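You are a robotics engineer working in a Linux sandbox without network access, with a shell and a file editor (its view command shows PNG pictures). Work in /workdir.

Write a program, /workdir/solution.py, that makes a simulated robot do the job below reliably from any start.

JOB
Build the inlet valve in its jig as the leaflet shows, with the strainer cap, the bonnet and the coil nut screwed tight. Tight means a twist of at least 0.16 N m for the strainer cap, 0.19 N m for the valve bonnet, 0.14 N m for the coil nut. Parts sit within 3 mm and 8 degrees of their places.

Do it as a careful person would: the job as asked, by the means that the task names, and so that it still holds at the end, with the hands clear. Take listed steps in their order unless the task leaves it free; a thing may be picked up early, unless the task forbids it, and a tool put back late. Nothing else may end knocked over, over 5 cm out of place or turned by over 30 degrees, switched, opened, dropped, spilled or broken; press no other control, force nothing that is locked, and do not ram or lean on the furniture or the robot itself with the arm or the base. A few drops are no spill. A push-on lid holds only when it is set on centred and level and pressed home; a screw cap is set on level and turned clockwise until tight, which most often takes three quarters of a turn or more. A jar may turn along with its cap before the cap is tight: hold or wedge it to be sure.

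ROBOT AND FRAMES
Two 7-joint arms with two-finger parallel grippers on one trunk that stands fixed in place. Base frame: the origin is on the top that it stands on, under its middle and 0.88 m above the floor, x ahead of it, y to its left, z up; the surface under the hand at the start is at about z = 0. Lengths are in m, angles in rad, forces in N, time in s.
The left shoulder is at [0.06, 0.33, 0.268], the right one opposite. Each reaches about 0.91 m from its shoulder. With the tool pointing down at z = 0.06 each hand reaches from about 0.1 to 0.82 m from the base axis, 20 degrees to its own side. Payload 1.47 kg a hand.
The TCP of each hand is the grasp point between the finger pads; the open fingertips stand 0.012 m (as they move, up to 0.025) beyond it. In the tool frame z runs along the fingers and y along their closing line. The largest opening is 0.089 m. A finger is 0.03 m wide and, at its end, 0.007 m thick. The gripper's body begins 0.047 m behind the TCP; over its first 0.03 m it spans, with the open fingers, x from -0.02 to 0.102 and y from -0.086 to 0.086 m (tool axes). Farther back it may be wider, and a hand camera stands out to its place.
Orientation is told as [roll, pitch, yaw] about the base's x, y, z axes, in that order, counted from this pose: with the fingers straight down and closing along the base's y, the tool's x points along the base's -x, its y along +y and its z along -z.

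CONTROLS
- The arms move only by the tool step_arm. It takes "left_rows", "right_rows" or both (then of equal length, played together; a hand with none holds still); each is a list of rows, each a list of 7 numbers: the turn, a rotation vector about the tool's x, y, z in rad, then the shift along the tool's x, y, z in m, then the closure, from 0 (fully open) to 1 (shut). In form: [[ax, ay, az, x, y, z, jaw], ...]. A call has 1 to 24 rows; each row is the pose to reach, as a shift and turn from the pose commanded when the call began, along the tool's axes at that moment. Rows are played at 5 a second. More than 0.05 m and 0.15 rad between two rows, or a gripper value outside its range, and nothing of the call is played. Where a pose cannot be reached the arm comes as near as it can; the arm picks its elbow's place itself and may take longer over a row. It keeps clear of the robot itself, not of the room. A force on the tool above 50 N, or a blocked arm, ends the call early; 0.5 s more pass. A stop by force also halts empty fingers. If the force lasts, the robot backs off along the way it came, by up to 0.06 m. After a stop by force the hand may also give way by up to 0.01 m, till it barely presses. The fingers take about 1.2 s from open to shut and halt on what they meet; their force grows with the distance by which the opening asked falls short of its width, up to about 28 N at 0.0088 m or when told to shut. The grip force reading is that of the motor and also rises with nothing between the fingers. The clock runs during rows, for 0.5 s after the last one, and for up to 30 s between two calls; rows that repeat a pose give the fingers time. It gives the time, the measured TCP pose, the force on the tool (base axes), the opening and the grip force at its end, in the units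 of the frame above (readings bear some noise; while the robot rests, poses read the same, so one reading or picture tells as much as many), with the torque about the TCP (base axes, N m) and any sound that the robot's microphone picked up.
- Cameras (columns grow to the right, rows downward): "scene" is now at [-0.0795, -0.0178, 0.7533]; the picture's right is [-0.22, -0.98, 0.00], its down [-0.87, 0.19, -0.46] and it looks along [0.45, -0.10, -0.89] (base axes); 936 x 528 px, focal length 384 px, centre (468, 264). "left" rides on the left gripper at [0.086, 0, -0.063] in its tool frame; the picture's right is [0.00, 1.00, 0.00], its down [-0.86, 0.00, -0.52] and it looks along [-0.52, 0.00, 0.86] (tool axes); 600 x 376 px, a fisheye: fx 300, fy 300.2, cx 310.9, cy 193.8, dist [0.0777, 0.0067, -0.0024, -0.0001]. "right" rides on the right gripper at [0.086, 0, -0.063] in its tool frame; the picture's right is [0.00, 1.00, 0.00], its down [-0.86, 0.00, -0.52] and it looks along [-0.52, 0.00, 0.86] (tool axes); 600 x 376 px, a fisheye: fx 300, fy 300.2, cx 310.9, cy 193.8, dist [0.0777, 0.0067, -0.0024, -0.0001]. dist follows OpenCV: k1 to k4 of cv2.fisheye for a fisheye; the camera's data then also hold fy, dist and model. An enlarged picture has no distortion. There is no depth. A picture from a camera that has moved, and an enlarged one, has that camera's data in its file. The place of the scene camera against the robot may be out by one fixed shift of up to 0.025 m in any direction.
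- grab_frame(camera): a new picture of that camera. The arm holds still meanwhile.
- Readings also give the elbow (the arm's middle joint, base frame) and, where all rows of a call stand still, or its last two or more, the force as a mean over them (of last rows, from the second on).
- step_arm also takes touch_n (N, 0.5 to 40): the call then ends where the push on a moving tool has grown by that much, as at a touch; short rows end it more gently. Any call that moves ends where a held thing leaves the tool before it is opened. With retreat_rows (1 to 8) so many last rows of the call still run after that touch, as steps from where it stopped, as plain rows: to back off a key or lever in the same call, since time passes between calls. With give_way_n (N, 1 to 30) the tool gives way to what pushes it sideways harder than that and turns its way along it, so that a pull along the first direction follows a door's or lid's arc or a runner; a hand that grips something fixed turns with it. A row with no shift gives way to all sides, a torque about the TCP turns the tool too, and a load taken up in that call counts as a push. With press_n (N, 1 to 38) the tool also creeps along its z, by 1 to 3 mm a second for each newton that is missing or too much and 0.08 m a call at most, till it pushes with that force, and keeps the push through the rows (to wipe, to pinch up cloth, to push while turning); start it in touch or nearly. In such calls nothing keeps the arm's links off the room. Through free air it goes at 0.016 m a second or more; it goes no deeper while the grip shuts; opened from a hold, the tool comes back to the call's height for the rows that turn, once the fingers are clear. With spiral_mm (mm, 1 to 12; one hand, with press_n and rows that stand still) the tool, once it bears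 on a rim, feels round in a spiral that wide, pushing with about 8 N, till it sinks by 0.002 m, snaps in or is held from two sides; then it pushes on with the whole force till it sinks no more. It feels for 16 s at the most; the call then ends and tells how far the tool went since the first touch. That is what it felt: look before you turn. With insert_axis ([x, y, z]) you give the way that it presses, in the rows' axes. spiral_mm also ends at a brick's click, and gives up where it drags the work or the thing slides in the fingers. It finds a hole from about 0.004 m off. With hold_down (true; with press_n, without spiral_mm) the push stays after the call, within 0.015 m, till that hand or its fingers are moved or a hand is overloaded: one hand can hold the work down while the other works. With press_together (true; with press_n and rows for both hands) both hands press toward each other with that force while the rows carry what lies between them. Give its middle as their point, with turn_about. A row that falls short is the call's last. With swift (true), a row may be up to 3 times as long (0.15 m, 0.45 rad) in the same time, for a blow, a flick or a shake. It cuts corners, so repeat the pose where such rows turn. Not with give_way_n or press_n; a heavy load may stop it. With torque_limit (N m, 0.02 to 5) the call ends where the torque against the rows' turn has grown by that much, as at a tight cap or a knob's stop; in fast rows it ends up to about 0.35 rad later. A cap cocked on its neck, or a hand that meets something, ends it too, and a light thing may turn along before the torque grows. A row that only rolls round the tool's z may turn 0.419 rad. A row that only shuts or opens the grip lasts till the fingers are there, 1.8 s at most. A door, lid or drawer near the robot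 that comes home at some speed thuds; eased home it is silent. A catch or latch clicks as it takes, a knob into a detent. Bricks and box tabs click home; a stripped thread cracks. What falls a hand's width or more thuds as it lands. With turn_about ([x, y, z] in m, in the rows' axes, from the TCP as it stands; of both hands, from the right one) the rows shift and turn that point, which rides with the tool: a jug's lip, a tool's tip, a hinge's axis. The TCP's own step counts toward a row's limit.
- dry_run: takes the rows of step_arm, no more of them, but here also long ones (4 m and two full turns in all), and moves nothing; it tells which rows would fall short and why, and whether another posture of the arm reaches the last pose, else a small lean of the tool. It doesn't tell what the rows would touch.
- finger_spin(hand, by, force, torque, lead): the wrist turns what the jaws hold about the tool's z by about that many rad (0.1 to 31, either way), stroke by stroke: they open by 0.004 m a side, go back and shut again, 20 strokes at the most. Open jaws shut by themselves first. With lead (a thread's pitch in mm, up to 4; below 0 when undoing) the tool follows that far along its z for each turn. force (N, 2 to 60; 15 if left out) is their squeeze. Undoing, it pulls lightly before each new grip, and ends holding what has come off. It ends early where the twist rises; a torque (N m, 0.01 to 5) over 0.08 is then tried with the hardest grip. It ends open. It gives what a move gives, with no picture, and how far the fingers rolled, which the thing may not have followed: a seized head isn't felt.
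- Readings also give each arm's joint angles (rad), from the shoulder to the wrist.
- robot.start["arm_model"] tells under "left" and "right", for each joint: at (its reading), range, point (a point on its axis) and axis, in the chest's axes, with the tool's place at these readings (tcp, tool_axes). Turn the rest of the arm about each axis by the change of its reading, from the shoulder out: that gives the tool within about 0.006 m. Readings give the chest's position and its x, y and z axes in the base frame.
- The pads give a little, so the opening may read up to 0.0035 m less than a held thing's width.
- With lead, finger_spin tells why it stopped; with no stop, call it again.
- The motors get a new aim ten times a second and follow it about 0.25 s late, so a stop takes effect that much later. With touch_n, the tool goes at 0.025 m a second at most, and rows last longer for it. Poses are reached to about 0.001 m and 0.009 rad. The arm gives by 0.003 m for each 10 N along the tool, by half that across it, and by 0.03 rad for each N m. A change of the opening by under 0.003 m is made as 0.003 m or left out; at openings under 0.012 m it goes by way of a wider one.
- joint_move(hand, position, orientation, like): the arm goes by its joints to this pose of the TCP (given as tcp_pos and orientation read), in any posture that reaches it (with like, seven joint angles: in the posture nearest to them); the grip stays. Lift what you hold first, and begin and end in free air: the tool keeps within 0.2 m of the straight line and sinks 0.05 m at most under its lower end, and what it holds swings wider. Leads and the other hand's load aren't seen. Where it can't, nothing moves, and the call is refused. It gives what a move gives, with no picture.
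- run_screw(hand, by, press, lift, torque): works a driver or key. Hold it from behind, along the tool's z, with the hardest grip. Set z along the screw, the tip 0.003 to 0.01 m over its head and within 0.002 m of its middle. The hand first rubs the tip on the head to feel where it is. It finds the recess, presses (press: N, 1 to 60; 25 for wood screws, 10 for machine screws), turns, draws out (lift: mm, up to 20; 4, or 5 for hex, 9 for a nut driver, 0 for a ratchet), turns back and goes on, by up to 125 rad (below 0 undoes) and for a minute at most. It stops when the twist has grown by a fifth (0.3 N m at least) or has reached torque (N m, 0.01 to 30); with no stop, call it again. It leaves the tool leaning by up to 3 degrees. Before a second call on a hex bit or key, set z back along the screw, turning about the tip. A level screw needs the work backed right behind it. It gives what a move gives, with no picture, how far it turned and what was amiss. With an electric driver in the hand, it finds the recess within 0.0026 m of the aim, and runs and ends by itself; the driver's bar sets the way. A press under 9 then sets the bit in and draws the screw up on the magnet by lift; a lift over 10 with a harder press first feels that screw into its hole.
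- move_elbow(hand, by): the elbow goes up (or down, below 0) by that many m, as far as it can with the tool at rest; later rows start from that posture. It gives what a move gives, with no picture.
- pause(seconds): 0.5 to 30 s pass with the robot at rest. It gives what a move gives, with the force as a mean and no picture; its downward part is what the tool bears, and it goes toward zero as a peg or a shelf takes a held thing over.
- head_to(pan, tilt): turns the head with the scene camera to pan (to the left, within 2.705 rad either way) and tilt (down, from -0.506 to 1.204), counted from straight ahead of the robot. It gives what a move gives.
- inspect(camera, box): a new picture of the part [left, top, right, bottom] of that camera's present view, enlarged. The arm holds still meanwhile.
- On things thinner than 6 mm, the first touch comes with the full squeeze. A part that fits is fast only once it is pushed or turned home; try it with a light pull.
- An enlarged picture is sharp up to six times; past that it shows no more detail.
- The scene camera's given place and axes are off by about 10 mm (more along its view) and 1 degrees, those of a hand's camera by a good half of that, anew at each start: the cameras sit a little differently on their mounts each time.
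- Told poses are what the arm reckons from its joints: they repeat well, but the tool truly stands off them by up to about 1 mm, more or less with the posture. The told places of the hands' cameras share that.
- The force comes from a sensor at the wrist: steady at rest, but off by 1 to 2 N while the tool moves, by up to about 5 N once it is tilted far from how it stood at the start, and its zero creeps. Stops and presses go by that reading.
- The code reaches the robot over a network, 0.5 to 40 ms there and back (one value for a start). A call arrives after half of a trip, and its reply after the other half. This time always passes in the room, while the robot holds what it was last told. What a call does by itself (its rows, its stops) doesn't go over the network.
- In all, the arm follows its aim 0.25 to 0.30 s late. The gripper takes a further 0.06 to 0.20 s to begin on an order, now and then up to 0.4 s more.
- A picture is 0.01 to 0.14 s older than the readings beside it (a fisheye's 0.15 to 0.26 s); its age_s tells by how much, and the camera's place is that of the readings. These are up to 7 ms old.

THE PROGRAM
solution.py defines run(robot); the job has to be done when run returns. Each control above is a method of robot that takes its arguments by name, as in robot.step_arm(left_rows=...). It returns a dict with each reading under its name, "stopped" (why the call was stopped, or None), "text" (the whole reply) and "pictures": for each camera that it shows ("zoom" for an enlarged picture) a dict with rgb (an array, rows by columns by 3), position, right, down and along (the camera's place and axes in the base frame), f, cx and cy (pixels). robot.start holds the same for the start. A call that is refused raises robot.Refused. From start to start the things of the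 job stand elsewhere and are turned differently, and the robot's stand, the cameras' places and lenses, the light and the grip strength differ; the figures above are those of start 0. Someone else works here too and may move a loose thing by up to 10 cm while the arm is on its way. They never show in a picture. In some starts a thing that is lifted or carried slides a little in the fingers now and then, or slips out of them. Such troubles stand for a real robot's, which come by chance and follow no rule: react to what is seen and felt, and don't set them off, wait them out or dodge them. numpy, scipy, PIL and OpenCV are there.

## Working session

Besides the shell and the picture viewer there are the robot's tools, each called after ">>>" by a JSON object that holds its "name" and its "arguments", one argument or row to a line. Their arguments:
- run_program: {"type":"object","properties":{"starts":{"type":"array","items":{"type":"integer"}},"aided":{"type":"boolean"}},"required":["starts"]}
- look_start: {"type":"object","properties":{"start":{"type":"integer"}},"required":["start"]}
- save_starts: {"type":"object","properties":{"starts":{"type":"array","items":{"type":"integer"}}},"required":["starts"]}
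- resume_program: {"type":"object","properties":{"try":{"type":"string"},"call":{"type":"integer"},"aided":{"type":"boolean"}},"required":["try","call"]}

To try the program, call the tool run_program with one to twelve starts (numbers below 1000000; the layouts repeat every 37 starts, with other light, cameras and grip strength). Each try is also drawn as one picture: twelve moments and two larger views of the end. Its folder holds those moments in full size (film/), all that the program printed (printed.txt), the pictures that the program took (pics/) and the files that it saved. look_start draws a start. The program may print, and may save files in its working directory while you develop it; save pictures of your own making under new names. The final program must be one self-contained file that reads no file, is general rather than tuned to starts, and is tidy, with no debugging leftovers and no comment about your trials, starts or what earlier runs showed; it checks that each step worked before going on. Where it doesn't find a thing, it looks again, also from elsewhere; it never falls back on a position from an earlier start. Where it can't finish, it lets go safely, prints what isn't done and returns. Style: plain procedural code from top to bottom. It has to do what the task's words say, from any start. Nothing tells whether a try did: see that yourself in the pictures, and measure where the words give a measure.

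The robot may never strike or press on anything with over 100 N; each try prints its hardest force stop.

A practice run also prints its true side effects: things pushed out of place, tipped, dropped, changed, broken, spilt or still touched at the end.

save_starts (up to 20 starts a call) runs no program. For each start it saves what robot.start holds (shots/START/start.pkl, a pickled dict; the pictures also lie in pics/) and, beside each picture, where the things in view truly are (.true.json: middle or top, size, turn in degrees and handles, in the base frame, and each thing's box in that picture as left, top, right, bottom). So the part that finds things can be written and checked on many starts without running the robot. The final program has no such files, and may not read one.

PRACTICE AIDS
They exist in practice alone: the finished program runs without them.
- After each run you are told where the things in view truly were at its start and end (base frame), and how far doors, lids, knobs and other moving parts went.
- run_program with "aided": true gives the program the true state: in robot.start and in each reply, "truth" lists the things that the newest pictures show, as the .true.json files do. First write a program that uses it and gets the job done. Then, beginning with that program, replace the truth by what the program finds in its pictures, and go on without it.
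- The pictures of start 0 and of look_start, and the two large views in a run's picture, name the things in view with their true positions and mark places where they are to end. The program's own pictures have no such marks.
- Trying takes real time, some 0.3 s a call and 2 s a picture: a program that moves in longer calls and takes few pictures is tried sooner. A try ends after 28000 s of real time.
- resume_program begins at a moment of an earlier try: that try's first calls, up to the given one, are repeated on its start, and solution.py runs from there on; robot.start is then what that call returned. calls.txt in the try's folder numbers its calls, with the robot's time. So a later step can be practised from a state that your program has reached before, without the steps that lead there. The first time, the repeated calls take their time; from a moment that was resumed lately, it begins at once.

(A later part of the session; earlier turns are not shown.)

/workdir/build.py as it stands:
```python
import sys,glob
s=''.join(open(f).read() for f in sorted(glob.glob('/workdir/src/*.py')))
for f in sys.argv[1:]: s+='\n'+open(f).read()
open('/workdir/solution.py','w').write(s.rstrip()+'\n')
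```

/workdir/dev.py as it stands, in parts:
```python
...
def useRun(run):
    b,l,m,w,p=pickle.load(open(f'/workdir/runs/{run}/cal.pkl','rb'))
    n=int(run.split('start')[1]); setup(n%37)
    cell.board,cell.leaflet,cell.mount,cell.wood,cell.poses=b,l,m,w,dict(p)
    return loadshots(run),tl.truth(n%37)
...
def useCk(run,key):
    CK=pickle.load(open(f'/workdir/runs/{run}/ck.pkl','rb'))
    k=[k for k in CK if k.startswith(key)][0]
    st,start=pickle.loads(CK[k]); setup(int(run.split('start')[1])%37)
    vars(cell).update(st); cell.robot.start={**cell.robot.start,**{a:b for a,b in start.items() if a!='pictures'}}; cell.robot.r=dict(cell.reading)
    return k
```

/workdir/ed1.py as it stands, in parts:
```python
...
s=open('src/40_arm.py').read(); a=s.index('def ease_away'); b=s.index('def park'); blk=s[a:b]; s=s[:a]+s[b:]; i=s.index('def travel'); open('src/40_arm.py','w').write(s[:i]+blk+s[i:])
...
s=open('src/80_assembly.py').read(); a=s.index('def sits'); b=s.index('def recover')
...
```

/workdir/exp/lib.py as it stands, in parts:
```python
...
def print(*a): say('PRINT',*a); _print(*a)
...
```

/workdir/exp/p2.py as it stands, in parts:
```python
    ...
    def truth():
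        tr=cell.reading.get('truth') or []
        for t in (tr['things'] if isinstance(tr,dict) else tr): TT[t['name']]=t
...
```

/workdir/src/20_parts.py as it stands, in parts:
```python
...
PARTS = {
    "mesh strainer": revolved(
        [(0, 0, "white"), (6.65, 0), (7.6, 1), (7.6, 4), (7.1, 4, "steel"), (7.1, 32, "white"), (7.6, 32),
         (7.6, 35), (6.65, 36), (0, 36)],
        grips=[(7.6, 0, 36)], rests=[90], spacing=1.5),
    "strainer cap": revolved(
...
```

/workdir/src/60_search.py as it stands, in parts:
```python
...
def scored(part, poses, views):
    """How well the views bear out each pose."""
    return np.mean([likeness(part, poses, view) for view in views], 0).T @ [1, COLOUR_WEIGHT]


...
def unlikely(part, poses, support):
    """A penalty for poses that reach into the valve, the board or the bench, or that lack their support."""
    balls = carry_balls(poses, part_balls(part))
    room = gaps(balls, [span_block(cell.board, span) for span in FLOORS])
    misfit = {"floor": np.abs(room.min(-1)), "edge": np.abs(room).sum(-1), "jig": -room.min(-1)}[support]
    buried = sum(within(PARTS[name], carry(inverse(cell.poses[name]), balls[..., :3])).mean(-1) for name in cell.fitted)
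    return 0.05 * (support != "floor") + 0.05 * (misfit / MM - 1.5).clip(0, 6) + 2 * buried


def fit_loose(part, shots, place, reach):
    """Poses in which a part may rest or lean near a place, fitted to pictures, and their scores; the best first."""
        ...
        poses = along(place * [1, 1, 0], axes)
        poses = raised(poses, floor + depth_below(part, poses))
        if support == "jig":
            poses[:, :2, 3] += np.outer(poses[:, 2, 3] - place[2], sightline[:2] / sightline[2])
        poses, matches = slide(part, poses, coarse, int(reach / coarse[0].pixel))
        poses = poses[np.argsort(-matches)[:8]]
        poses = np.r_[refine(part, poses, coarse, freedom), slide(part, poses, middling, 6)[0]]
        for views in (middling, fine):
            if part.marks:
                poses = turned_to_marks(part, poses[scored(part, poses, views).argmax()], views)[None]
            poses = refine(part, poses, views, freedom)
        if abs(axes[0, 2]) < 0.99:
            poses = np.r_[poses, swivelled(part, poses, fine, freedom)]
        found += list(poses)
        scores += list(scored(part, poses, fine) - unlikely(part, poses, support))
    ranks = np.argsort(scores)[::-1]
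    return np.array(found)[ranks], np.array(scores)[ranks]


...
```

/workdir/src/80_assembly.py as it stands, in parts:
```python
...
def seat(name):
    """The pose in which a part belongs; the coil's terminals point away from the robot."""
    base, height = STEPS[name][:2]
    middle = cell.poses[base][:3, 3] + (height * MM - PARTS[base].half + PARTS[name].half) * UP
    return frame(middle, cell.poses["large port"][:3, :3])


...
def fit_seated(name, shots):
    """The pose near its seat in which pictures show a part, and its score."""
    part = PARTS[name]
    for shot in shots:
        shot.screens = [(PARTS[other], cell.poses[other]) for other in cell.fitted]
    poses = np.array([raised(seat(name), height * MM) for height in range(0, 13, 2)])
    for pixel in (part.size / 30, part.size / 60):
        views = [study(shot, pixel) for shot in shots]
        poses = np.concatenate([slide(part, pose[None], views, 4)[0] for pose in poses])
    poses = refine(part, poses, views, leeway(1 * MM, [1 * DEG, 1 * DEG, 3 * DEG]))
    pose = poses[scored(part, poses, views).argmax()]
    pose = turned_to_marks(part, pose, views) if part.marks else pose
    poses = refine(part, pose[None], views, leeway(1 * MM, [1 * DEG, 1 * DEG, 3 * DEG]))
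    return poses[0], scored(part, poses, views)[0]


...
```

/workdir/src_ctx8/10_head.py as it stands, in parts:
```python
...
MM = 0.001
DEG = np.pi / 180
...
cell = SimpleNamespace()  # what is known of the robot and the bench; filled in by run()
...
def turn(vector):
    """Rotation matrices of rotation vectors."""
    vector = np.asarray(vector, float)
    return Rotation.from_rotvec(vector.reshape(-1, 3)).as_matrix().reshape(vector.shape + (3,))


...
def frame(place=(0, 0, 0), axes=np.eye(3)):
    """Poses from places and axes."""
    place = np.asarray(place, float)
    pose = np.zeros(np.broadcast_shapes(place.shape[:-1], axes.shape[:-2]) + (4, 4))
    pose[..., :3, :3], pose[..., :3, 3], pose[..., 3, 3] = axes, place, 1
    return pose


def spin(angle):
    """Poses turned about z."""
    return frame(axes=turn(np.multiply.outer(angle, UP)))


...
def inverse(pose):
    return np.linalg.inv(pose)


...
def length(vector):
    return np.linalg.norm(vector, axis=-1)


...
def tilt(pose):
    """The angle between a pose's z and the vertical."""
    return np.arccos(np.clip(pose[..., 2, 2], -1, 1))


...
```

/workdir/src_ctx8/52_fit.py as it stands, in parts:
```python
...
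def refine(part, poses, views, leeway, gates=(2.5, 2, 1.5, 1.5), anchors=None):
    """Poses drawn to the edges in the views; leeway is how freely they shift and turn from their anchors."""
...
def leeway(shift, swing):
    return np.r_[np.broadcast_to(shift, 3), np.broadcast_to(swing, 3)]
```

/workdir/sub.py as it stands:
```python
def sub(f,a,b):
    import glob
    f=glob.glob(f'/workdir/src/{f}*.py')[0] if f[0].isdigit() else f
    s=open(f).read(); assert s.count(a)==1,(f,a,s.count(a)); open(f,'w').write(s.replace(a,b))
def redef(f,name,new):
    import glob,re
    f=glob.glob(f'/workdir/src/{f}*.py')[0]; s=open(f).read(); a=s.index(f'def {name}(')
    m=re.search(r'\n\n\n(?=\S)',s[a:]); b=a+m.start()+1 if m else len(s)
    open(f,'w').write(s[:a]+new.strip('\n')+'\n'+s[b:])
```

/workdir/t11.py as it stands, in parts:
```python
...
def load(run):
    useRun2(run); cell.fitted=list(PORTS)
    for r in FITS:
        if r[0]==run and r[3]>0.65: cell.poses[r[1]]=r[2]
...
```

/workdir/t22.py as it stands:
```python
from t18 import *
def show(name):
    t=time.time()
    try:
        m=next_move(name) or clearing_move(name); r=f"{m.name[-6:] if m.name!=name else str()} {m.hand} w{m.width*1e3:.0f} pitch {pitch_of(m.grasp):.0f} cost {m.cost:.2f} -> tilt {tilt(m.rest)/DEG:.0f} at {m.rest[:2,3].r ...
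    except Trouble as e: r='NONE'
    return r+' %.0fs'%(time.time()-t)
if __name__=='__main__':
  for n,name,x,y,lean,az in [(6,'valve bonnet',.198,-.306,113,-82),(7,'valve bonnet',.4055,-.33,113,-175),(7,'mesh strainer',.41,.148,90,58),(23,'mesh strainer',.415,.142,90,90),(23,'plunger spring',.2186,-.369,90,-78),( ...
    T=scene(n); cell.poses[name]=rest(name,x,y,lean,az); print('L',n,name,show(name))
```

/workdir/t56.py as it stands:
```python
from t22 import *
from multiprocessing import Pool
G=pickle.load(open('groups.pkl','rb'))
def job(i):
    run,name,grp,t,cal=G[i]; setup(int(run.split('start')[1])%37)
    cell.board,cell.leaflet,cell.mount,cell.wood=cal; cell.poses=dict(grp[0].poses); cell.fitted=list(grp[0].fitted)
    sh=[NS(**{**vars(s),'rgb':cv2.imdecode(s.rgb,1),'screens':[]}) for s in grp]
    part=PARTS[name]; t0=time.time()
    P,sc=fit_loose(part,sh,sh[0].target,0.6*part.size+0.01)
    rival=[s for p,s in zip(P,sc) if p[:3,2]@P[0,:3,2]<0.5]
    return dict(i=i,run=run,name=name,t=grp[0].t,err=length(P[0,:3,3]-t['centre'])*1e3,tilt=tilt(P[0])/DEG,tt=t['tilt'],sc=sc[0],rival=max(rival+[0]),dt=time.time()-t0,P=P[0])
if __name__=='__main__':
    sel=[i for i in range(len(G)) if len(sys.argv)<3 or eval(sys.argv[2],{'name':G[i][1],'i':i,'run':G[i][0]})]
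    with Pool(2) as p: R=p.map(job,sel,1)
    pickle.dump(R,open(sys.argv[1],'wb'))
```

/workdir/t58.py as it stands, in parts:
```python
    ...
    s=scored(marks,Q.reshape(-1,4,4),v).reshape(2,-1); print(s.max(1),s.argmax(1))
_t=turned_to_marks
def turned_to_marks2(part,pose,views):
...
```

```bash
cd /workdir; python3 - <<'E'
from sub import *
redef('60','turned_to_marks','''
def turned_to_marks(part, poses, views):
    """The best of the poses, either way up, turned about its axis to where the part's marks are seen, if it has any."""
    if not part.marks:
        return poses
    marks = SimpleNamespace(**{**vars(part), "edges": part.edges[-part.marks:], "flanks": part.flanks[:0]})
    both = poses[scored(part, poses, views).argmax()] @ frame(axes=turn([[0, 0, 0], [np.pi, 0, 0]]))
    return np.array([ring[scored(marks, ring, views).argmax()] for ring in both[:, None] @ spin(np.arange(120) * 3 * DEG)])
''')
sub('60','''            if part.marks:
                poses = turned_to_marks(part, poses[scored(part, poses, views).argmax()], views)[None]
            poses = refine(part, poses, views, freedom)
''','''            poses = refine(part, turned_to_marks(part, poses, views), views, freedom)
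''')
sub('60','''or that lack their support."""''','''lack their support or stand on end."""''')
sub('60','''reach into the valve, the board or the bench, lack''','''reach into the valve, the board or the bench, lack''')
sub('60','''    return 0.05 * (support != "floor") + 0.05 * (misfit / MM - 1.5).clip(0, 6) + 2 * buried''','''    return 0.05 * (support != "floor") + 0.05 * (misfit / MM - 1.5).clip(0, 6) + 2 * buried + 0.005 * tilt(poses)''')
sub('60','lack their support or stand on end."""','lack support or are upside down."""')
sub('80','''    pose = poses[scored(part, poses, views).argmax()]
    pose = turned_to_marks(part, pose, views) if part.marks else pose
    poses = refine(part, pose[None], views, leeway(1 * MM, [1 * DEG, 1 * DEG, 3 * DEG]))
    return poses[0], scored(part, poses, views)[0]
''','''    poses = turned_to_marks(part, poses[[scored(part, poses, views).argmax()]], views)
    poses = refine(part, poses, views, leeway(1 * MM, [1 * DEG, 1 * DEG, 3 * DEG]))
    scores = scored(part, poses, views) - 0.005 * tilt(poses)
    return poses[scores.argmax()], scores.max()
''')
E
OMP_NUM_THREADS=1 OPENBLAS_NUM_THREADS=1 timeout 500 python3 t56.py coil.pkl "name=='solenoid coil'"; cat > t59.py <<'E'
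import pickle,numpy as np
R=pickle.load(open('coil.pkl','rb')); G=pickle.load(open('groups.pkl','rb'))
e=[]
for r in R:
    t=G[r['i']][3]; yaw=np.degrees(np.arctan2(r['P'][1,0],r['P'][0,0])); d=(yaw-90-t['yaw']+180)%360-180
    if r['tt']<3: e.append(d)
    if abs(r['tilt']-r['tt'])>3 or (r['tt']<3 and abs(d)>2.5) or r['sc']<0.85 or r['sc']-r['rival']<0.06: print(r['run'],r['t'],r['tilt'],r['tt'],d,r['sc'],r['rival'])
print(len(R),np.mean(e),np.std(e),np.abs(e).max(),min(r['sc'] for r in R),np.percentile([r['sc']-r['rival'] for r in R],[0,10,50]))
E
python3 t59.py
```

```text
028_start1118 946.1 90.00000005451918 90 -91.23619045866718 0.9749880406632188 0.9199347713819588
028_start1121 146.8 0.17990106889923704 0 0.37643656700339534 0.9267475813912723 0.869477371655299
031_start1126 160.5 90.00000004069683 90 -90.9285597741495 0.8069220591352639 0.7507933506076597
032_start1127 1031.7 0.1799010960060554 0 -1.052504416663112 1.032055671296955 0.9735180885235365
034_start1112 172.7 0.17990100097212555 0 0.021318220840669255 0.9256943020361592 0.8949400831855314
034_start1129 1040.8 179.82009889918848 180 178.47897935940284 0.9770601072910766 0.9608819304153748
034_start1140 1164.9 0.17990113069386285 0 0.01848134596460227 1.026441687367912 0.9725657344843088
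034_start1140 1294.5 0.1799011226793227 0 0.30908527426385035 1.0269882662120282 0.9777332532224688
037_start1128 161.4 0.17990107514920262 0 -0.13856958308463163 0.9889165756640321 0.9338590178671412
038_start1152 149.4 0.1799010603457992 0 -0.4097546056223109 0.9545065461936597 0.9023839729401758
038_start1183 911.8 0.179901132616461 0 -0.6796512256537426 0.9605306068920518 0.9038384796742774
82 -0.1817260355813221 0.5319185483610284 1.5164096460677001 0.8069220591352639 [0.01617818 0.05674994 0.08210754]
```

```bash
cd /workdir; cat > t60.py <<'E'
from t22 import *
for run in ['038_start1151','038_start1174','038_start1181','038_start1152','037_start1120','037_start1142']:
    S,T=useRun(run)
    cs=[s for s in S if s.tag=='c:solenoid coil']
    for k in range(0,len(cs)-2,3):
        g=cs[k:k+3]; cell.poses=dict(g[0].poses); cell.fitted=list(g[0].fitted)
        if length(g[0].target-g[2].target)>1e-9: continue
        P,sc=fit_seated('solenoid coil',g); d=inverse(seat('solenoid coil'))@P
        print(run,round(g[0].t),(d[:3,3]*1e3).round(1),round(tilt(d)/DEG,1),round(np.arctan2(d[1,0],d[0,0])/DEG,1),g[0].truth['solenoid coil']['yaw'],round(sc,2))
S,T=useRun('038_start1172'); useCk('038_start1172','valve plunger')
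part=PARTS['valve plunger']
up=[s for s in S if s.tag=='m:valve plunger' and 636<s.t<651]
for n in (1,len(up)):
    P,sc=fit_loose(part,up[:n],up[0].target,0.6*part.size+0.01); print(n,P[0,:3,3],tilt(P[:4])/DEG,sc[:4])
cell.poses['valve plunger']=P[0]; print(show('valve plunger'))
E
python3 t60.py
```

```text
038_start1151 1055 [-0.3 -0.4  0.4] 0.4 4.4 -85.0 0.99
038_start1151 1319 [-0.2  0.2  0.2] 0.5 4.3 -85.0 1.0
038_start1174 894 [ 0.5 -0.1  0.3] 0.3 -7.5 -97.0 1.03
038_start1174 908 [ 0.6 -0.3  0.3] 0.3 -7.4 -97.0 1.04
038_start1174 936 [ 0.7 -0.1  0.1] 0.4 0.1 -90.0 1.02
038_start1174 1146 [ 0.3 -0.5 -0.1] 0.4 -0.6 -91.0 0.98
038_start1181 1519 [ 0.2 -0.4  0.1] 0.5 0.4 -89.0 1.01
038_start1181 1735 [ 0.3 -0.5 -0.1] 0.5 0.5 -90.0 1.02
038_start1152 976 [-0.7 -0.2  0.5] 0.5 0.1 -90.0 1.03
038_start1152 1193 [-0.7 -0.4  0.2] 0.5 -1.8 -93.0 1.01
037_start1120 967 [-0.   0.8 -0.2] 0.4 0.6 -90.0 0.97
037_start1120 1174 [-0.1  0.3 -0.3] 0.4 0.5 -90.0 0.99
037_start1142 903 [ 0.3 -0.   0.4] 0.3 0.2 -90.0 0.99
037_start1142 1135 [0.  0.8 0.2] 0.4 -0.3 -90.0 0.96
1 [0.1953 0.0004 0.033 ] [179.8201 179.8201  90.      90.    ] [0.9336 0.928  0.6193 0.6178]
2 [0.1953 0.0004 0.033 ] [179.8201 179.8201   0.0001   0.0001] [0.8437 0.8435 0.4454 0.3923]
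 right w13 pitch 60 cost 1.57 -> tilt 90 at [0.2 0. ] q [ 0.8  0.7 -0.   1.6  0.4  1.9 -2.8] 14s
```

```bash
cd /workdir; python3 build.py exp/lib.py; python3 -c "import ast;ast.parse(open('solution.py').read())"
```

```text
(no output)
```

>>> {"name": "run_program", "arguments": {
  "starts": [1184,1209,1210,1212,1213,1218,1204,1207],
  "aided": true
}}

```text
start 1184: the program ran to its end; ended at 1536 s after 641 calls; force stops 0; side effects: none; picture: runs/039_start1184/film.png
truly, at the start (base frame, m): mesh strainer middle [0.171, 0.058, 0.03], turned -110.0 degrees; valve diaphragm middle [0.197, -0.247, 0.022], turned 102.0 degrees; valve plunger middle [0.464, -0.255, 0.006], turned -86.0 degrees; plunger spring middle [0.174, -0.007, 0.02], turned 120.0 degrees; solenoid coil middle [0.294, -0.266, 0.03], turned -44.0 degrees; strainer cap middle [0.183, -0.143, 0.024], turned 159.0 degrees; valve bonnet middle [0.394, -0.005, 0.029], turned 140.0 degrees; coil nut middle [0.353, -0.359, 0.019], turned -169.0 degrees; power switch middle [0.314, -0.445, 0.246], turned to 0.0 degrees (shut 0.0, open 70.0); humidity dial middle [0.315, -0.485, 0.348], turned to 0.0 degrees (shut 0.0, open 270.0); blower switch middle [0.314, -0.525, 0.246], turned to 0.0 degrees (shut 0.0, open 70.0); valve leaflet middle [0.624, -0.166, 0.133], turned -78.0 degrees; water valve lever middle [0.206, -0.475, 0.065], turned to 0.0 degrees (shut 0.0, open 90.0); valve kit board middle [0.3, -0.12, 0.015], turned -90.0 degrees; inlet valve body middle [0.265, -0.119, 0.03], turned -90.0 degrees; water panel carton middle [0.323, 0.338, 0.082], turned -90.0 degrees
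truly, at the end (base frame, m): mesh strainer middle [0.265, -0.08, 0.04], turned -109.0 degrees; valve diaphragm middle [0.265, -0.148, 0.046], turned -57.0 degrees; valve plunger middle [0.266, -0.148, 0.061], turned -169.0 degrees; plunger spring middle [0.266, -0.147, 0.082], turned 141.0 degrees; solenoid coil middle [0.269, -0.148, 0.08], turned -91.0 degrees; strainer cap middle [0.265, -0.08, 0.052], turned -179.0 degrees; valve bonnet middle [0.265, -0.148, 0.076], turned 121.0 degrees; coil nut middle [0.265, -0.148, 0.106], turned 123.0 degrees; water panel carton middle [0.323, 0.338, 0.082], turned -90.0 degrees; humidity dial middle [0.315, -0.485, 0.348], turned to 0.0 degrees (shut 0.0, open 270.0); new pad frame middle [0.392, 0.421, 0.029], turned -92.0 degrees; power switch middle [0.314, -0.445, 0.246], turned to 0.0 degrees (shut 0.0, open 70.0); blower switch middle [0.314, -0.525, 0.246], turned to 0.0 degrees (shut 0.0, open 70.0)
truly, parts that move: power switch turns from 0 (shut) to 70 (open) degrees: 0 at the start, 0 to 0 on the way, 0 at the end; humidity dial turns from 0 (shut) to 270 (open) degrees: 0 at the start, 0 to 0 on the way, 0 at the end; blower switch turns from 0 (shut) to 70 (open) degrees: 0 at the start, 0 to 0 on the way, 0 at the end; water valve lever turns from 0 (shut) to 90 (open) degrees: 0 at the start, 0 to 0 on the way, 0 at the end
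The valve is built.
real 1753 cpu 211 MB 466

start 1209: the program ran to its end; ended at 1241 s after 511 calls; force stops 0; side effects: none; picture: runs/039_start1209/film.png
truly, at the start (base frame, m): mesh strainer middle [0.351, -0.093, 0.03], turned 108.0 degrees; valve diaphragm middle [0.349, 0.097, 0.022], turned -110.0 degrees; valve plunger middle [0.212, 0.141, 0.006], turned -1.0 degrees; plunger spring middle [0.352, -0.229, 0.02], turned 134.0 degrees; solenoid coil middle [0.351, -0.3, 0.03], turned 29.0 degrees; strainer cap middle [0.415, 0.107, 0.024], turned 138.0 degrees; valve bonnet middle [0.188, -0.335, 0.029], turned 4.0 degrees; coil nut middle [0.347, -0.185, 0.019], turned -68.0 degrees; humidity dial middle [0.315, -0.485, 0.348], turned to 0.0 degrees (shut 0.0, open 270.0); power switch middle [0.314, -0.445, 0.246], turned to 0.0 degrees (shut 0.0, open 70.0); blower switch middle [0.314, -0.525, 0.246], turned to 0.0 degrees (shut 0.0, open 70.0); valve leaflet middle [0.568, -0.169, 0.133], turned -86.0 degrees; valve kit board middle [0.3, -0.12, 0.015], turned -90.0 degrees; inlet valve body middle [0.265, -0.119, 0.03], turned -90.0 degrees; water valve lever middle [0.206, -0.475, 0.065], turned to 0.0 degrees (shut 0.0, open 90.0); humidifier door middle [0.268, -0.789, 0.297], turned to 0.1 degrees (shut 0.0, open 112.0)
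truly, at the end (base frame, m): mesh strainer middle [0.265, -0.08, 0.04], turned 130.0 degrees; valve diaphragm middle [0.264, -0.147, 0.046], turned -65.0 degrees; valve plunger middle [0.264, -0.147, 0.061], turned 100.0 degrees; plunger spring middle [0.264, -0.147, 0.082], turned 155.0 degrees; solenoid coil middle [0.268, -0.148, 0.08], turned -90.0 degrees; strainer cap middle [0.265, -0.08, 0.052], turned 138.0 degrees; valve bonnet middle [0.265, -0.148, 0.076], turned 167.0 degrees; coil nut middle [0.265, -0.148, 0.106], turned -68.0 degrees; humidity dial middle [0.315, -0.485, 0.348], turned to 0.0 degrees (shut 0.0, open 270.0); water panel carton middle [0.323, 0.338, 0.082], turned -90.0 degrees; new pad frame middle [0.392, 0.421, 0.029], turned -92.0 degrees; power switch middle [0.314, -0.445, 0.246], turned to 0.0 degrees (shut 0.0, open 70.0); blower switch middle [0.314, -0.525, 0.246], turned to 0.0 degrees (shut 0.0, open 70.0)
truly, parts that move: humidity dial turns from 0 (shut) to 270 (open) degrees: 0 at the start, 0 to 0 on the way, 0 at the end; power switch turns from 0 (shut) to 70 (open) degrees: 0 at the start, 0 to 0 on the way, 0 at the end; blower switch turns from 0 (shut) to 70 (open) degrees: 0 at the start, 0 to 0 on the way, 0 at the end; water valve lever turns from 0 (shut) to 90 (open) degrees: 0 at the start, 0 to 0 on the way, 0 at the end; humidifier door turns from 0 (shut) to 112 (open) degrees: 0.1 at the start, 0.1 to 0.1 on the way, 0.1 at the end
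The valve is built.
real 1485 cpu 150 MB 465

start 1210: the program ran to its end; ended at 1690 s after 739 calls; force stops 0; side effects: none; picture: runs/039_start1210/film.png
truly, at the start (base frame, m): mesh strainer middle [0.334, -0.106, 0.03], turned -128.0 degrees; valve diaphragm middle [0.175, 0.082, 0.022], turned 163.0 degrees; valve plunger middle [0.139, -0.252, 0.006], turned 91.0 degrees; plunger spring middle [0.179, -0.127, 0.02], turned 53.0 degrees; solenoid coil middle [0.379, -0.272, 0.03], turned 143.0 degrees; strainer cap middle [0.316, 0.029, 0.024], turned -84.0 degrees; valve bonnet middle [0.443, 0.08, 0.023], turned 9.0 degrees; coil nut middle [0.22, -0.345, 0.019], turned -14.0 degrees; humidity dial middle [0.315, -0.485, 0.348], turned to 0.0 degrees (shut 0.0, open 270.0); blower switch middle [0.314, -0.525, 0.246], turned to 0.0 degrees (shut 0.0, open 70.0); humidifier door middle [0.268, -0.789, 0.297], turned to 0.1 degrees (shut 0.0, open 112.0); power switch middle [0.314, -0.445, 0.246], turned to 0.0 degrees (shut 0.0, open 70.0); valve leaflet middle [0.622, -0.137, 0.133], turned -98.0 degrees; old pad frame middle [0.338, -0.79, 0.269], turned -90.0 degrees; water valve lever middle [0.206, -0.475, 0.065], turned to 0.0 degrees (shut 0.0, open 90.0); valve kit board middle [0.3, -0.12, 0.015], turned -90.0 degrees
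truly, at the end (base frame, m): mesh strainer middle [0.265, -0.081, 0.04], turned -105.0 degrees; solenoid coil middle [0.269, -0.148, 0.08], turned -90.0 degrees; strainer cap middle [0.265, -0.08, 0.052], turned -84.0 degrees; valve bonnet middle [0.265, -0.148, 0.076], turned 35.0 degrees; coil nut middle [0.265, -0.148, 0.106], turned -68.0 degrees; water panel carton middle [0.323, 0.338, 0.082], turned -90.0 degrees; humidity dial middle [0.315, -0.485, 0.348], turned to 0.0 degrees (shut 0.0, open 270.0); new pad frame middle [0.392, 0.421, 0.029], turned -92.0 degrees; power switch middle [0.314, -0.445, 0.246], turned to 0.0 degrees (shut 0.0, open 70.0); blower switch middle [0.314, -0.525, 0.246], turned to 0.0 degrees (shut 0.0, open 70.0)
truly, parts that move: humidity dial turns from 0 (shut) to 270 (open) degrees: 0 at the start, 0 to 0 on the way, 0 at the end; blower switch turns from 0 (shut) to 70 (open) degrees: 0 at the start, 0 to 0 on the way, 0 at the end; humidifier door turns from 0 (shut) to 112 (open) degrees: 0.1 at the start, 0.1 to 0.1 on the way, 0.1 at the end; power switch turns from 0 (shut) to 70 (open) degrees: 0 at the start, 0 to 0 on the way, 0 at the end; water valve lever turns from 0 (shut) to 90 (open) degrees: 0 at the start, 0 to 0 on the way, 0 at the end
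Trouble: the coil nut doesn't come tight.
The valve is built.
real 1872 cpu 256 MB 469

start 1212: the program ran to its end; ended at 1419 s after 609 calls; force stops 0; side effects: none; picture: runs/039_start1212/film.png
truly, at the start (base frame, m): mesh strainer middle [0.206, -0.103, 0.03], turned -16.0 degrees; valve diaphragm middle [0.452, 0.012, 0.016], turned -73.0 degrees; valve plunger middle [0.461, -0.276, 0.006], turned -90.0 degrees; plunger spring middle [0.343, -0.15, 0.02], turned 159.0 degrees; solenoid coil middle [0.167, -0.255, 0.03], turned 58.0 degrees; strainer cap middle [0.382, -0.014, 0.024], turned 51.0 degrees; valve bonnet middle [0.295, 0.008, 0.029], turned -135.0 degrees; coil nut middle [0.15, -0.111, 0.012], turned -70.0 degrees; humidifier door middle [0.268, -0.839, 0.297], turned to 0.1 degrees (shut 0.0, open 112.0); blower switch middle [0.314, -0.575, 0.246], turned to 0.0 degrees (shut 0.0, open 70.0); valve leaflet middle [0.605, -0.118, 0.133], turned -96.0 degrees; humidity dial middle [0.315, -0.535, 0.348], turned to 0.0 degrees (shut 0.0, open 270.0); power switch middle [0.314, -0.495, 0.246], turned to 0.0 degrees (shut 0.0, open 70.0); valve kit board middle [0.3, -0.17, 0.015], turned -90.0 degrees; inlet valve body middle [0.265, -0.169, 0.03], turned -90.0 degrees; water valve lever middle [0.206, -0.525, 0.065], turned to 0.0 degrees (shut 0.0, open 90.0)
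truly, at the end (base frame, m): mesh strainer middle [0.266, -0.13, 0.04], turned -43.0 degrees; valve diaphragm middle [0.265, -0.198, 0.046], turned 115.0 degrees; valve plunger middle [0.266, -0.198, 0.061], turned -107.0 degrees; plunger spring middle [0.266, -0.197, 0.082], turned 81.0 degrees; solenoid coil middle [0.269, -0.197, 0.08], turned -92.0 degrees; strainer cap middle [0.265, -0.13, 0.052], turned 50.0 degrees; valve bonnet middle [0.265, -0.198, 0.076], turned 56.0 degrees; coil nut middle [0.265, -0.198, 0.106], turned 89.0 degrees; water panel carton middle [0.323, 0.288, 0.082], turned -90.0 degrees; humidity dial middle [0.315, -0.535, 0.348], turned to 0.0 degrees (shut 0.0, open 270.0); new pad frame middle [0.392, 0.371, 0.029], turned -92.0 degrees; power switch middle [0.314, -0.495, 0.246], turned to 0.0 degrees (shut 0.0, open 70.0)
truly, parts that move: humidifier door turns from 0 (shut) to 112 (open) degrees: 0.1 at the start, 0.1 to 0.1 on the way, 0.1 at the end; blower switch turns from 0 (shut) to 70 (open) degrees: 0 at the start, 0 to 0 on the way, 0 at the end; humidity dial turns from 0 (shut) to 270 (open) degrees: 0 at the start, 0 to 0 on the way, 0 at the end; power switch turns from 0 (shut) to 70 (open) degrees: 0 at the start, 0 to 0 on the way, 0 at the end; water valve lever turns from 0 (shut) to 90 (open) degrees: 0 at the start, 0 to 0 on the way, 0 at the end
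The valve is built.
real 1674 cpu 152 MB 461

start 1213: the program ran to its end; ended at 1450 s after 652 calls; force stops 0; side effects: none; picture: runs/039_start1213/film.png
truly, at the start (base frame, m): mesh strainer middle [0.206, -0.144, 0.03], turned 171.0 degrees; valve diaphragm middle [0.449, -0.226, 0.017], turned -115.0 degrees; valve plunger middle [0.47, 0.016, 0.006], turned -86.0 degrees; plunger spring middle [0.383, -0.309, 0.02], turned 75.0 degrees; solenoid coil middle [0.439, -0.311, 0.03], turned -164.0 degrees; strainer cap middle [0.171, 0.082, 0.024], turned -155.0 degrees; valve bonnet middle [0.336, -0.113, 0.029], turned 84.0 degrees; coil nut middle [0.291, -0.322, 0.019], turned 10.0 degrees; power switch middle [0.314, -0.445, 0.246], turned to 0.0 degrees (shut 0.0, open 70.0); humidity dial middle [0.315, -0.485, 0.348], turned to 0.0 degrees (shut 0.0, open 270.0); blower switch middle [0.314, -0.525, 0.246], turned to 0.0 degrees (shut 0.0, open 70.0); valve leaflet middle [0.613, -0.072, 0.133], turned -84.0 degrees; water valve lever middle [0.206, -0.475, 0.065], turned to 0.0 degrees (shut 0.0, open 90.0); valve kit board middle [0.3, -0.12, 0.015], turned -90.0 degrees; inlet valve body middle [0.265, -0.119, 0.03], turned -90.0 degrees; water panel carton middle [0.323, 0.338, 0.082], turned -90.0 degrees
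truly, at the end (base frame, m): mesh strainer middle [0.265, -0.08, 0.04], turned -166.0 degrees; valve diaphragm middle [0.265, -0.147, 0.046], turned 100.0 degrees; valve plunger middle [0.265, -0.147, 0.061], turned 140.0 degrees; plunger spring middle [0.264, -0.147, 0.082], turned -105.0 degrees; solenoid coil middle [0.269, -0.148, 0.08], turned -93.0 degrees; strainer cap middle [0.265, -0.08, 0.052], turned -133.0 degrees; valve bonnet middle [0.265, -0.148, 0.076], turned 34.0 degrees; coil nut middle [0.265, -0.148, 0.106], turned 149.0 degrees; water panel carton middle [0.323, 0.338, 0.082], turned -90.0 degrees; humidity dial middle [0.315, -0.485, 0.348], turned to 0.0 degrees (shut 0.0, open 270.0); new pad frame middle [0.392, 0.421, 0.029], turned -92.0 degrees; power switch middle [0.314, -0.445, 0.246], turned to 0.0 degrees (shut 0.0, open 70.0); blower switch middle [0.314, -0.525, 0.246], turned to 0.0 degrees (shut 0.0, open 70.0)
truly, parts that move: power switch turns from 0 (shut) to 70 (open) degrees: 0 at the start, 0 to 0 on the way, 0 at the end; humidity dial turns from 0 (shut) to 270 (open) degrees: 0 at the start, 0 to 0 on the way, 0 at the end; blower switch turns from 0 (shut) to 70 (open) degrees: 0 at the start, 0 to 0 on the way, 0 at the end; water valve lever turns from 0 (shut) to 90 (open) degrees: 0 at the start, 0 to 0 on the way, 0 at the end
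Trouble: stopped (left hand): the held thing left the tool; the commanded pose is now the measured one.
The valve is built.
real 1633 cpu 161 MB 475

start 1218: the program ran to its end; ended at 1949 s after 994 calls; force stops 0; side effects: none; picture: runs/039_start1218/film.png
truly, at the start (base frame, m): mesh strainer middle [0.222, 0.019, 0.03], turned -177.0 degrees; valve diaphragm middle [0.419, -0.308, 0.022], turned -13.0 degrees; valve plunger middle [0.222, 0.084, 0.033], turned 129.0 degrees; plunger spring middle [0.333, -0.06, 0.02], turned -151.0 degrees; solenoid coil middle [0.337, -0.378, 0.024], turned -120.0 degrees; strainer cap middle [0.395, 0.066, 0.024], turned -144.0 degrees; valve bonnet middle [0.188, -0.373, 0.024], turned -98.0 degrees; coil nut middle [0.278, -0.286, 0.019], turned 25.0 degrees; humidifier door middle [0.268, -0.789, 0.297], turned to 0.1 degrees (shut 0.0, open 112.0); old pad frame middle [0.338, -0.79, 0.269], turned -90.0 degrees; old distribution tray middle [0.338, -0.79, 0.444], turned -90.0 degrees; blower switch middle [0.314, -0.525, 0.246], turned to 0.0 degrees (shut 0.0, open 70.0); valve leaflet middle [0.623, -0.073, 0.133], turned -96.0 degrees; humidity dial middle [0.315, -0.485, 0.348], turned to 0.0 degrees (shut 0.0, open 270.0); power switch middle [0.314, -0.445, 0.246], turned to 0.0 degrees (shut 0.0, open 70.0); valve kit board middle [0.3, -0.12, 0.015], turned -90.0 degrees
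truly, at the end (base frame, m): mesh strainer middle [0.264, -0.08, 0.04], turned -178.0 degrees; valve diaphragm middle [0.266, -0.148, 0.046], turned 123.0 degrees; valve plunger middle [0.321, 0.279, 0.006], turned 74.0 degrees; plunger spring middle [0.333, -0.06, 0.02], turned -151.0 degrees; solenoid coil middle [0.337, -0.378, 0.024], turned -120.0 degrees; strainer cap middle [0.265, -0.08, 0.052], turned -147.0 degrees; valve bonnet middle [0.188, -0.373, 0.024], turned -98.0 degrees; coil nut middle [0.278, -0.286, 0.019], turned 25.0 degrees; water panel carton middle [0.323, 0.338, 0.082], turned -90.0 degrees; humidity dial middle [0.315, -0.485, 0.348], turned to 0.0 degrees (shut 0.0, open 270.0); new pad frame middle [0.392, 0.421, 0.029], turned -92.0 degrees; power switch middle [0.314, -0.445, 0.246], turned to 0.0 degrees (shut 0.0, open 70.0); blower switch middle [0.314, -0.525, 0.246], turned to 0.0 degrees (shut 0.0, open 70.0)
truly, parts that move: humidifier door turns from 0 (shut) to 112 (open) degrees: 0.1 at the start, 0.1 to 0.1 on the way, 0.1 at the end; blower switch turns from 0 (shut) to 70 (open) degrees: 0 at the start, 0 to 0 on the way, 0 at the end; humidity dial turns from 0 (shut) to 270 (open) degrees: 0 at the start, 0 to 0 on the way, 0 at the end; power switch turns from 0 (shut) to 70 (open) degrees: 0 at the start, 0 to 0 on the way, 0 at the end; water valve lever turns from 0 (shut) to 90 (open) degrees: 0 at the start, 0 to 0 on the way, 0 at the end
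Trouble: stopped (right hand): the held thing left the tool; the commanded pose is now the measured one.
Trouble: the valve plunger didn't come up with the hand.
Trouble: the valve plunger isn't in sight.
Trouble: the valve plunger isn't in sight.
Not done: valve plunger, plunger spring, valve bonnet, solenoid coil, coil nut.
real 2089 cpu 528 MB 354

start 1204: the program ran to its end; ended at 1821 s after 801 calls; force stops 0; side effects: none; picture: runs/039_start1204/film.png
truly, at the start (base frame, m): mesh strainer middle [0.135, -0.107, 0.008], turned -90.0 degrees; valve diaphragm middle [0.226, 0.079, 0.018], turned -113.0 degrees; valve plunger middle [0.166, -0.149, 0.033], turned 22.0 degrees; plunger spring middle [0.288, 0.08, 0.008], turned -174.0 degrees; solenoid coil middle [0.378, -0.097, 0.03], turned -85.0 degrees; strainer cap middle [0.342, 0.089, 0.016], turned 4.0 degrees; valve bonnet middle [0.197, -0.036, 0.029], turned 4.0 degrees; coil nut middle [0.187, -0.26, 0.019], turned 90.0 degrees; humidity dial middle [0.315, -0.535, 0.348], turned to 0.0 degrees (shut 0.0, open 270.0); power switch middle [0.314, -0.495, 0.246], turned to 0.0 degrees (shut 0.0, open 70.0); valve leaflet middle [0.618, -0.052, 0.133], turned -84.0 degrees; blower switch middle [0.314, -0.575, 0.246], turned to 0.0 degrees (shut 0.0, open 70.0); valve kit board middle [0.3, -0.17, 0.015], turned -90.0 degrees; inlet valve body middle [0.265, -0.169, 0.03], turned -90.0 degrees; water valve lever middle [0.206, -0.525, 0.065], turned to 0.0 degrees (shut 0.0, open 90.0); water panel carton middle [0.323, 0.288, 0.082], turned -90.0 degrees
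truly, at the end (base frame, m): valve diaphragm middle [0.265, -0.198, 0.046], turned 94.0 degrees; plunger spring middle [0.265, -0.198, 0.082], turned -62.0 degrees; solenoid coil middle [0.269, -0.198, 0.08], turned -90.0 degrees; strainer cap middle [0.265, -0.13, 0.052], turned 149.0 degrees; valve bonnet middle [0.265, -0.198, 0.076], turned 122.0 degrees; coil nut middle [0.265, -0.198, 0.106], turned 90.0 degrees; water panel carton middle [0.323, 0.288, 0.082], turned -90.0 degrees; humidity dial middle [0.315, -0.535, 0.348], turned to 0.0 degrees (shut 0.0, open 270.0); new pad frame middle [0.392, 0.371, 0.029], turned -92.0 degrees; power switch middle [0.314, -0.495, 0.246], turned to 0.0 degrees (shut 0.0, open 70.0)
truly, parts that move: humidity dial turns from 0 (shut) to 270 (open) degrees: 0 at the start, 0 to 0 on the way, 0 at the end; power switch turns from 0 (shut) to 70 (open) degrees: 0 at the start, 0 to 0 on the way, 0 at the end; blower switch turns from 0 (shut) to 70 (open) degrees: 0 at the start, 0 to 0 on the way, 0 at the end; water valve lever turns from 0 (shut) to 90 (open) degrees: 0 at the start, 0 to 0 on the way, 0 at the end
Trouble: the valve bonnet didn't come up with the hand.
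The valve is built.
real 1915 cpu 248 MB 468

start 1207: the program ran to its end; ended at 1663 s after 715 calls; force stops 0; side effects: none; picture: runs/039_start1207/film.png
truly, at the start (base frame, m): mesh strainer middle [0.415, 0.142, 0.008], turned 0.0 degrees; valve diaphragm middle [0.324, -0.115, 0.022], turned -180.0 degrees; valve plunger middle [0.447, 0.067, 0.021], turned 28.0 degrees; plunger spring middle [0.219, -0.37, 0.006], turned -167.0 degrees; solenoid coil middle [0.295, 0.032, 0.03], turned 38.0 degrees; strainer cap middle [0.133, -0.098, 0.016], turned -83.0 degrees; valve bonnet middle [0.402, 0.025, 0.029], turned -56.0 degrees; coil nut middle [0.165, -0.038, 0.019], turned 108.0 degrees; water panel carton middle [0.323, 0.338, 0.082], turned -90.0 degrees; power switch middle [0.314, -0.445, 0.246], turned to 0.0 degrees (shut 0.0, open 70.0); inlet valve body middle [0.265, -0.119, 0.03], turned -90.0 degrees; humidity dial middle [0.315, -0.485, 0.348], turned to 0.0 degrees (shut 0.0, open 270.0); valve kit board middle [0.3, -0.12, 0.015], turned -90.0 degrees; valve leaflet middle [0.622, -0.054, 0.133], turned -82.0 degrees; blower switch middle [0.314, -0.525, 0.246], turned to 0.0 degrees (shut 0.0, open 70.0); new pad frame middle [0.392, 0.421, 0.029], turned -92.0 degrees
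truly, at the end (base frame, m): mesh strainer middle [0.266, -0.081, 0.04], turned 101.0 degrees; valve diaphragm middle [0.265, -0.148, 0.046], turned -179.0 degrees; valve plunger middle [0.265, -0.148, 0.061], turned 28.0 degrees; plunger spring middle [0.266, -0.149, 0.082], turned -60.0 degrees; solenoid coil middle [0.269, -0.149, 0.08], turned -90.0 degrees; strainer cap middle [0.265, -0.08, 0.052], turned 10.0 degrees; valve bonnet middle [0.265, -0.148, 0.076], turned -59.0 degrees; coil nut middle [0.265, -0.148, 0.106], turned 86.0 degrees; water panel carton middle [0.323, 0.338, 0.082], turned -90.0 degrees; humidity dial middle [0.315, -0.485, 0.348], turned to 0.0 degrees (shut 0.0, open 270.0); new pad frame middle [0.392, 0.421, 0.029], turned -92.0 degrees; power switch middle [0.314, -0.445, 0.246], turned to 0.0 degrees (shut 0.0, open 70.0); blower switch middle [0.314, -0.525, 0.246], turned to 0.0 degrees (shut 0.0, open 70.0)
truly, parts that move: power switch turns from 0 (shut) to 70 (open) degrees: 0 at the start, 0 to 0 on the way, 0 at the end; humidity dial turns from 0 (shut) to 270 (open) degrees: 0 at the start, 0 to 0 on the way, 0 at the end; blower switch turns from 0 (shut) to 70 (open) degrees: 0 at the start, 0 to 0 on the way, 0 at the end; water valve lever turns from 0 (shut) to 90 (open) degrees: 0 at the start, 0 to 0 on the way, 0 at the end; humidifier door turns from 0 (shut) to 112 (open) degrees: 0.1 at the start, 0.1 to 0.1 on the way, 0.1 at the end
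Trouble: the right arm can't get out of the way.
Trouble: the fingers didn't shut on the plunger spring.
The valve is built.
real 1888 cpu 239 MB 467
```

```bash
cd /workdir; grep -n "===== valve plunger" runs/039_start1218/log.txt; awk '/===== valve plunger/{f=1} f' runs/039_start1218/log.txt | cut -c1-230 | head -36; echo ------; awk '/===== coil nut/{f=1} f' runs/039_start1210/log.txt | cut -c1-260 | grep -v "sight" | head -40; echo -----; grep -B6 -A3 "PRINT Trouble" runs/039_start1207/log.txt | cut -c1-200
```

```text
68:[ 624.2] ===== valve plunger
[ 624.2] ===== valve plunger
[ 624.2] pick right valve plunger pitch 0 w 13.0 cost 0.05 [ 1.2  0.   0.   2.3  0.   0.8 -2.7]
[ 630.4]   sight valve plunger True moved [-0.2263  0.0143  0.    ] truth [222.  84.  33.] tilt 0
[ 638.1]   picked w 12.7 grip 28.2 held [-0.1167  0.     24.5998] F [0.3, 0.5, -0.1]
[ 640.3]     step_arm {} -> stopped in row 8 (right hand): the held thing left the tool; the commanded pose is now the measured one  xyz [222.   84.4 133.1] F [0.4, 0.0, -0.4] T [0.01, 0.06, 0.0] w 0.0
[ 640.3] PRINT Trouble: the valve plunger didn't come up with the hand.
[ 644.8] measure valve plunger ('NOT at', array([0.2221, 0.0844, 0.033 ])) 
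[ 644.8] survey 0
[ 681.8] measure valve plunger ('NOT at', array([ 0.4823, -0.4152,  0.0065])) 
[ 687.5] measure valve plunger ('NOT at', array([ 0.5124, -0.2518,  0.0065])) 
[ 702.9] measure valve plunger ('NOT at', array([ 0.3509, -0.4088,  0.0065])) 
[ 708.2] measure valve plunger ('NOT at', array([ 0.2823, -0.416 ,  0.0065])) 
[ 740.3] measure valve plunger ('NOT at', array([ 0.244 , -0.0507,  0.0235])) 
[ 769.8] measure valve plunger ('NOT at', array([ 0.2431, -0.1881,  0.0217])) 
[ 799.2] measure valve plunger ('NOT at', array([ 0.2644, -0.1478,  0.0678])) 
[ 811.1] measure valve plunger ('NOT at', array([ 0.5124, -0.2518,  0.0065])) 
[ 824.3] measure valve plunger ('NOT at', array([ 0.2857, -0.0502,  0.0339])) 
[ 841.7] measure valve plunger ('NOT at', array([ 0.3509, -0.4088,  0.0065])) 
[ 841.7] survey 1
[ 879.4] measure valve plunger ('NOT at', array([ 0.36  , -0.3801,  0.0065])) 
[ 889.6] measure valve plunger ('NOT at', array([ 0.3235, -0.3661,  0.0185])) 
[ 893.2] measure valve plunger ('NOT at', array([ 0.5246, -0.1369,  0.0065])) 
[ 901.9] measure valve plunger ('NOT at', array([ 0.5116, -0.2522,  0.0065])) 
[ 924.5] measure valve plunger ('NOT at', array([ 0.258 , -0.1408,  0.0736])) 
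[ 949.6] measure valve plunger ('NOT at', array([ 0.36  , -0.3801,  0.0065])) 
[ 956.0]     POSTURE right [ 0.51 -0.04  0.09  2.42 -0.18  1.01  1.1 ] like [ 1.07 -0.03  0.02  2.43 -0.15  0.99  2.75] got [ 0.71 -0.03  0.37  2.43 -0.13  0.98  2.74]
[ 967.0] measure valve plunger ('NOT at', array([ 0.2429, -0.0499,  0.0185])) 
[ 973.8] measure valve plunger ('NOT at', array([ 0.2912, -0.0505,  0.0185])) 
[ 987.4] measure valve plunger ('NOT at', array([ 0.2414, -0.1954,  0.0191])) 
[ 987.4] survey 2
[1024.4] measure valve plunger ('NOT at', array([ 0.4653, -0.4106,  0.0065])) 
[1033.8] measure valve plunger ('NOT at', array([ 0.3618, -0.4099,  0.0065])) 
[1047.0] measure valve plunger ('NOT at', array([ 0.526 , -0.2674,  0.0065])) 
[1053.7] measure valve plunger ('NOT at', array([ 0.514 , -0.4108,  0.0065])) 
[1089.7] measure valve plunger ('NOT at', array([ 0.2604, -0.1545,  0.0791])) 
[1103.1] measure valve plunger ('NOT at', array([ 0.2901, -0.1882,  0.0185])) 
------
[1180.4] ===== coil nut
[1180.4] pick left coil nut pitch -0 w 28.0 cost 0.73 [ 1.   1.1  0.9  0.9 -0.8  1.4  2.4]
[1203.4]   picked w 27.1 grip 24.3 held [-0.1399  0.     21.3997] F [-0.6, -0.1, -0.4]
[1205.6] set_down (334.5,-240.6,19.0) tilt 0.0 az 90
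[1214.5]   in hand dx 0.0 dz 0.0 swing 0.6 score 1.09 1.09 
[1222.4]     step_arm {'touch_n': 3} -> stopped in row 10 (left hand): TOUCH  xyz [ 334.8 -241.6   40.5] F [-0.7, 0.2, 0.0] T [0.02, -0.1, 0.01] w 27.1
[1222.4]   lowered, above goal by 0.1
[1222.4]   release pitch -0 (335.0,-241.6,19.1) tilt 0.2 az 135
[1236.7] measure coil nut (335.1,-241.3,19.0) tilt 0.0 az -90 truth [ 335. -241.   19.] tilt 0
[1236.7] pick left coil nut pitch 0 w 28.0 cost 0.00 [ 1.1  0.7 -0.   1.4  0.   1.1  1.1]
[1248.2]   picked w 27.1 grip 23.9 held [-0.6002  0.     22.2   ] F [-0.5, -0.2, -0.7]
[1254.8]   in hand dx 0.0 dz 0.0 swing 0.3 score 1.00 1.00 
[1260.1]     step_arm {'touch_n': 4} -> stopped in row 17 (left hand): TOUCH  xyz [ 265.7 -148.3  138.9] F [-0.8, 0.4, -0.4] T [-0.03, -0.09, 0.02] w 26.9
[1260.1]   lowered, above goal by 10.7
[1282.5]     finger_spin {'by': 15, 'force': 25, 'torque': 0.28, 'lead': 1.5} -> the grip shut on nothing {'fingers rolled': 4.014, 'strokes': 2} xyz [ 265.8 -147.4  135.8] F [-0.4, -0.1, -0.7] T [0.01, -0.07, 0.0] w 0.0
[1284.7] PRINT Trouble: the coil nut doesn't come tight.
[1296.6]   seated? d [-2.2 -1.2 -0.5] tilt 2.4 yaw -0.1 score 0.17 truth [109. -53.  13.] tilt 90 -173.0
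[1298.9] measure coil nut ('NOT at', array([ 0.2628, -0.1488,  0.1055])) 
[1298.9] survey 0
[1336.3] measure coil nut (109.3,-52.8,13.8) tilt 90.0 az 97 truth [109. -53.  13.] tilt 90
[1336.3] --again coil nut
[1336.3] pick right coil nut pitch -10 w 14.0 cost 0.73 [ 1.3 -0.4 -0.   2.8  0.2  0.8  1. ]
[1376.5]   picked w 13.9 grip 23.8 held [ 0.4374  0.     17.4978] F [0.0, -0.6, 0.1]
[1378.9] set_down (194.6,-0.6,25.8) tilt 90.0 az -0
[1390.5]     step_arm {'touch_n': 3} -> stopped in row 9 (right hand): TOUCH  xyz [195.1   0.1  43.8] F [-0.4, 0.3, 0.3] T [-0.06, -0.04, -0.02] w 13.9
[1390.5]   lowered, above goal by 0.5
[1390.5]   release pitch -0 (195.1,-0.3,26.3) tilt 89.8 az -0
[1405.0] measure coil nut (195.0,-2.0,25.8) tilt 90.0 az -1 truth [195.  -2.  25.] tilt 90
[1405.0] pick right coil nut pitch -20 w 28.0 cost 1.50 [ 1.  -0.  -0.   2.4  0.3  1.   0.7]
[1419.6]   picked w 25.9 grip 23.9 held [-10.1753   0.      22.6447] F [0.2, -0.7, 0.0]
[1421.8] set_down (334.6,39.4,20.2) tilt 8.9 az 135
[1428.3]   in hand dx -0.3 dz 0.3 swing -0.2 score 0.92 0.92 
[1436.2]     step_arm {'touch_n': 3} -> stopped in row 9 (right hand): TOUCH  xyz [345.4  28.6  40.4] F [0.5, -1.6, -0.8] T [0.27, 0.25, -0.08] w 25.9
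[1436.2]   lowered, above goal by 0.4
[1436.2]   release pitch 61 (334.9,39.2,20.5) tilt 8.9 az 136
[1455.9] measure coil nut (335.0,38.7,19.0) tilt 0.0 az -90 truth [336.  39.  19.] tilt 0
[1468.9]   seated? d [ 0.1 -0.7  0.2] tilt 0.5 yaw 0.2 score 1.06 truth [ 269. -148.   80.] tilt 0 -90.0
[1468.9] pick right coil nut pitch 0 w 28.0 cost 0.03 [0.9 0.1 0.  2.2 0.  0.8 2.7]
[1483.0]   picked w 27.1 grip 24.3 held [-0.093   0.     22.3998] F [-0.3, -0.2, 0.0]
[1488.9]   in hand dx 0.1 dz -0.1 swing 0.9 score 1.04 1.04 
-----
[ 779.6]   lowered, above goal by -0.2
[ 779.6]   release pitch 0 (265.9,-148.2,60.8) tilt 0.2 az -158
[ 793.3]   seated? d [ 0.3 -0.2 -0. ] tilt 0.1 yaw -0.0 score 0.97 truth [ 266. -148.   61.] tilt 0 28.0
[ 811.8] measure plunger spring (219.3,-369.2,5.9) tilt 90.0 az -74 truth [ 219. -370.    6.] tilt 90
[ 811.8] ===== plunger spring
[ 811.8] pick left plunger spring pitch -5 w 12.0 cost 1.57 [ 1.   1.1  0.8  0.9 -0.8  1.3 -2.8]
[ 811.8] PRINT Trouble: the right arm can't get out of the way.
[ 861.6] measure plunger spring (219.0,-369.3,5.9) tilt 90.0 az 104 truth [ 219. -370.    6.] tilt 90
[ 861.6] --again plunger spring
[ 861.6] pick left plunger spring pitch 5 w 12.0 cost 1.57 [ 1.   1.1  0.8  0.9 -0.8  1.3  0.3]
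--
[ 961.9]     step_arm {'touch_n': 3} -> stopped in row 10 (left hand): TOUCH  xyz [ 404.  -241.2   41.1] F [-1.0, 0.5, -0.5] T [-0.11, -0.17, -0.01] w 11.6
[ 961.9]   lowered, above goal by -0.1
[ 961.9]   release pitch 0 (404.0,-240.5,17.8) tilt 90.0 az 90
[ 976.7] measure plunger spring (403.8,-240.7,17.9) tilt 90.0 az 89 truth [ 404. -241.   18.] tilt 90
[ 976.7] pick right plunger spring pitch 65 w 12.0 cost 2.26 [ 0.8  0.5  0.1  1.9 -0.7  1.7  2.7]
[ 997.8]   sight plunger spring True moved [ 0.3836  0.171  -0.    ] truth [ 404. -241.   18.] tilt 90
[1005.2] PRINT Trouble: the fingers didn't shut on the plunger spring.
[1017.3] measure plunger spring ('NOT at', array([ 0.4042, -0.2405,  0.0179])) 
[1017.3] survey 0
[1055.3] measure plunger spring (348.2,-250.3,17.9) tilt 90.0 az 83 truth [ 348. -250.   18.] tilt 90
```

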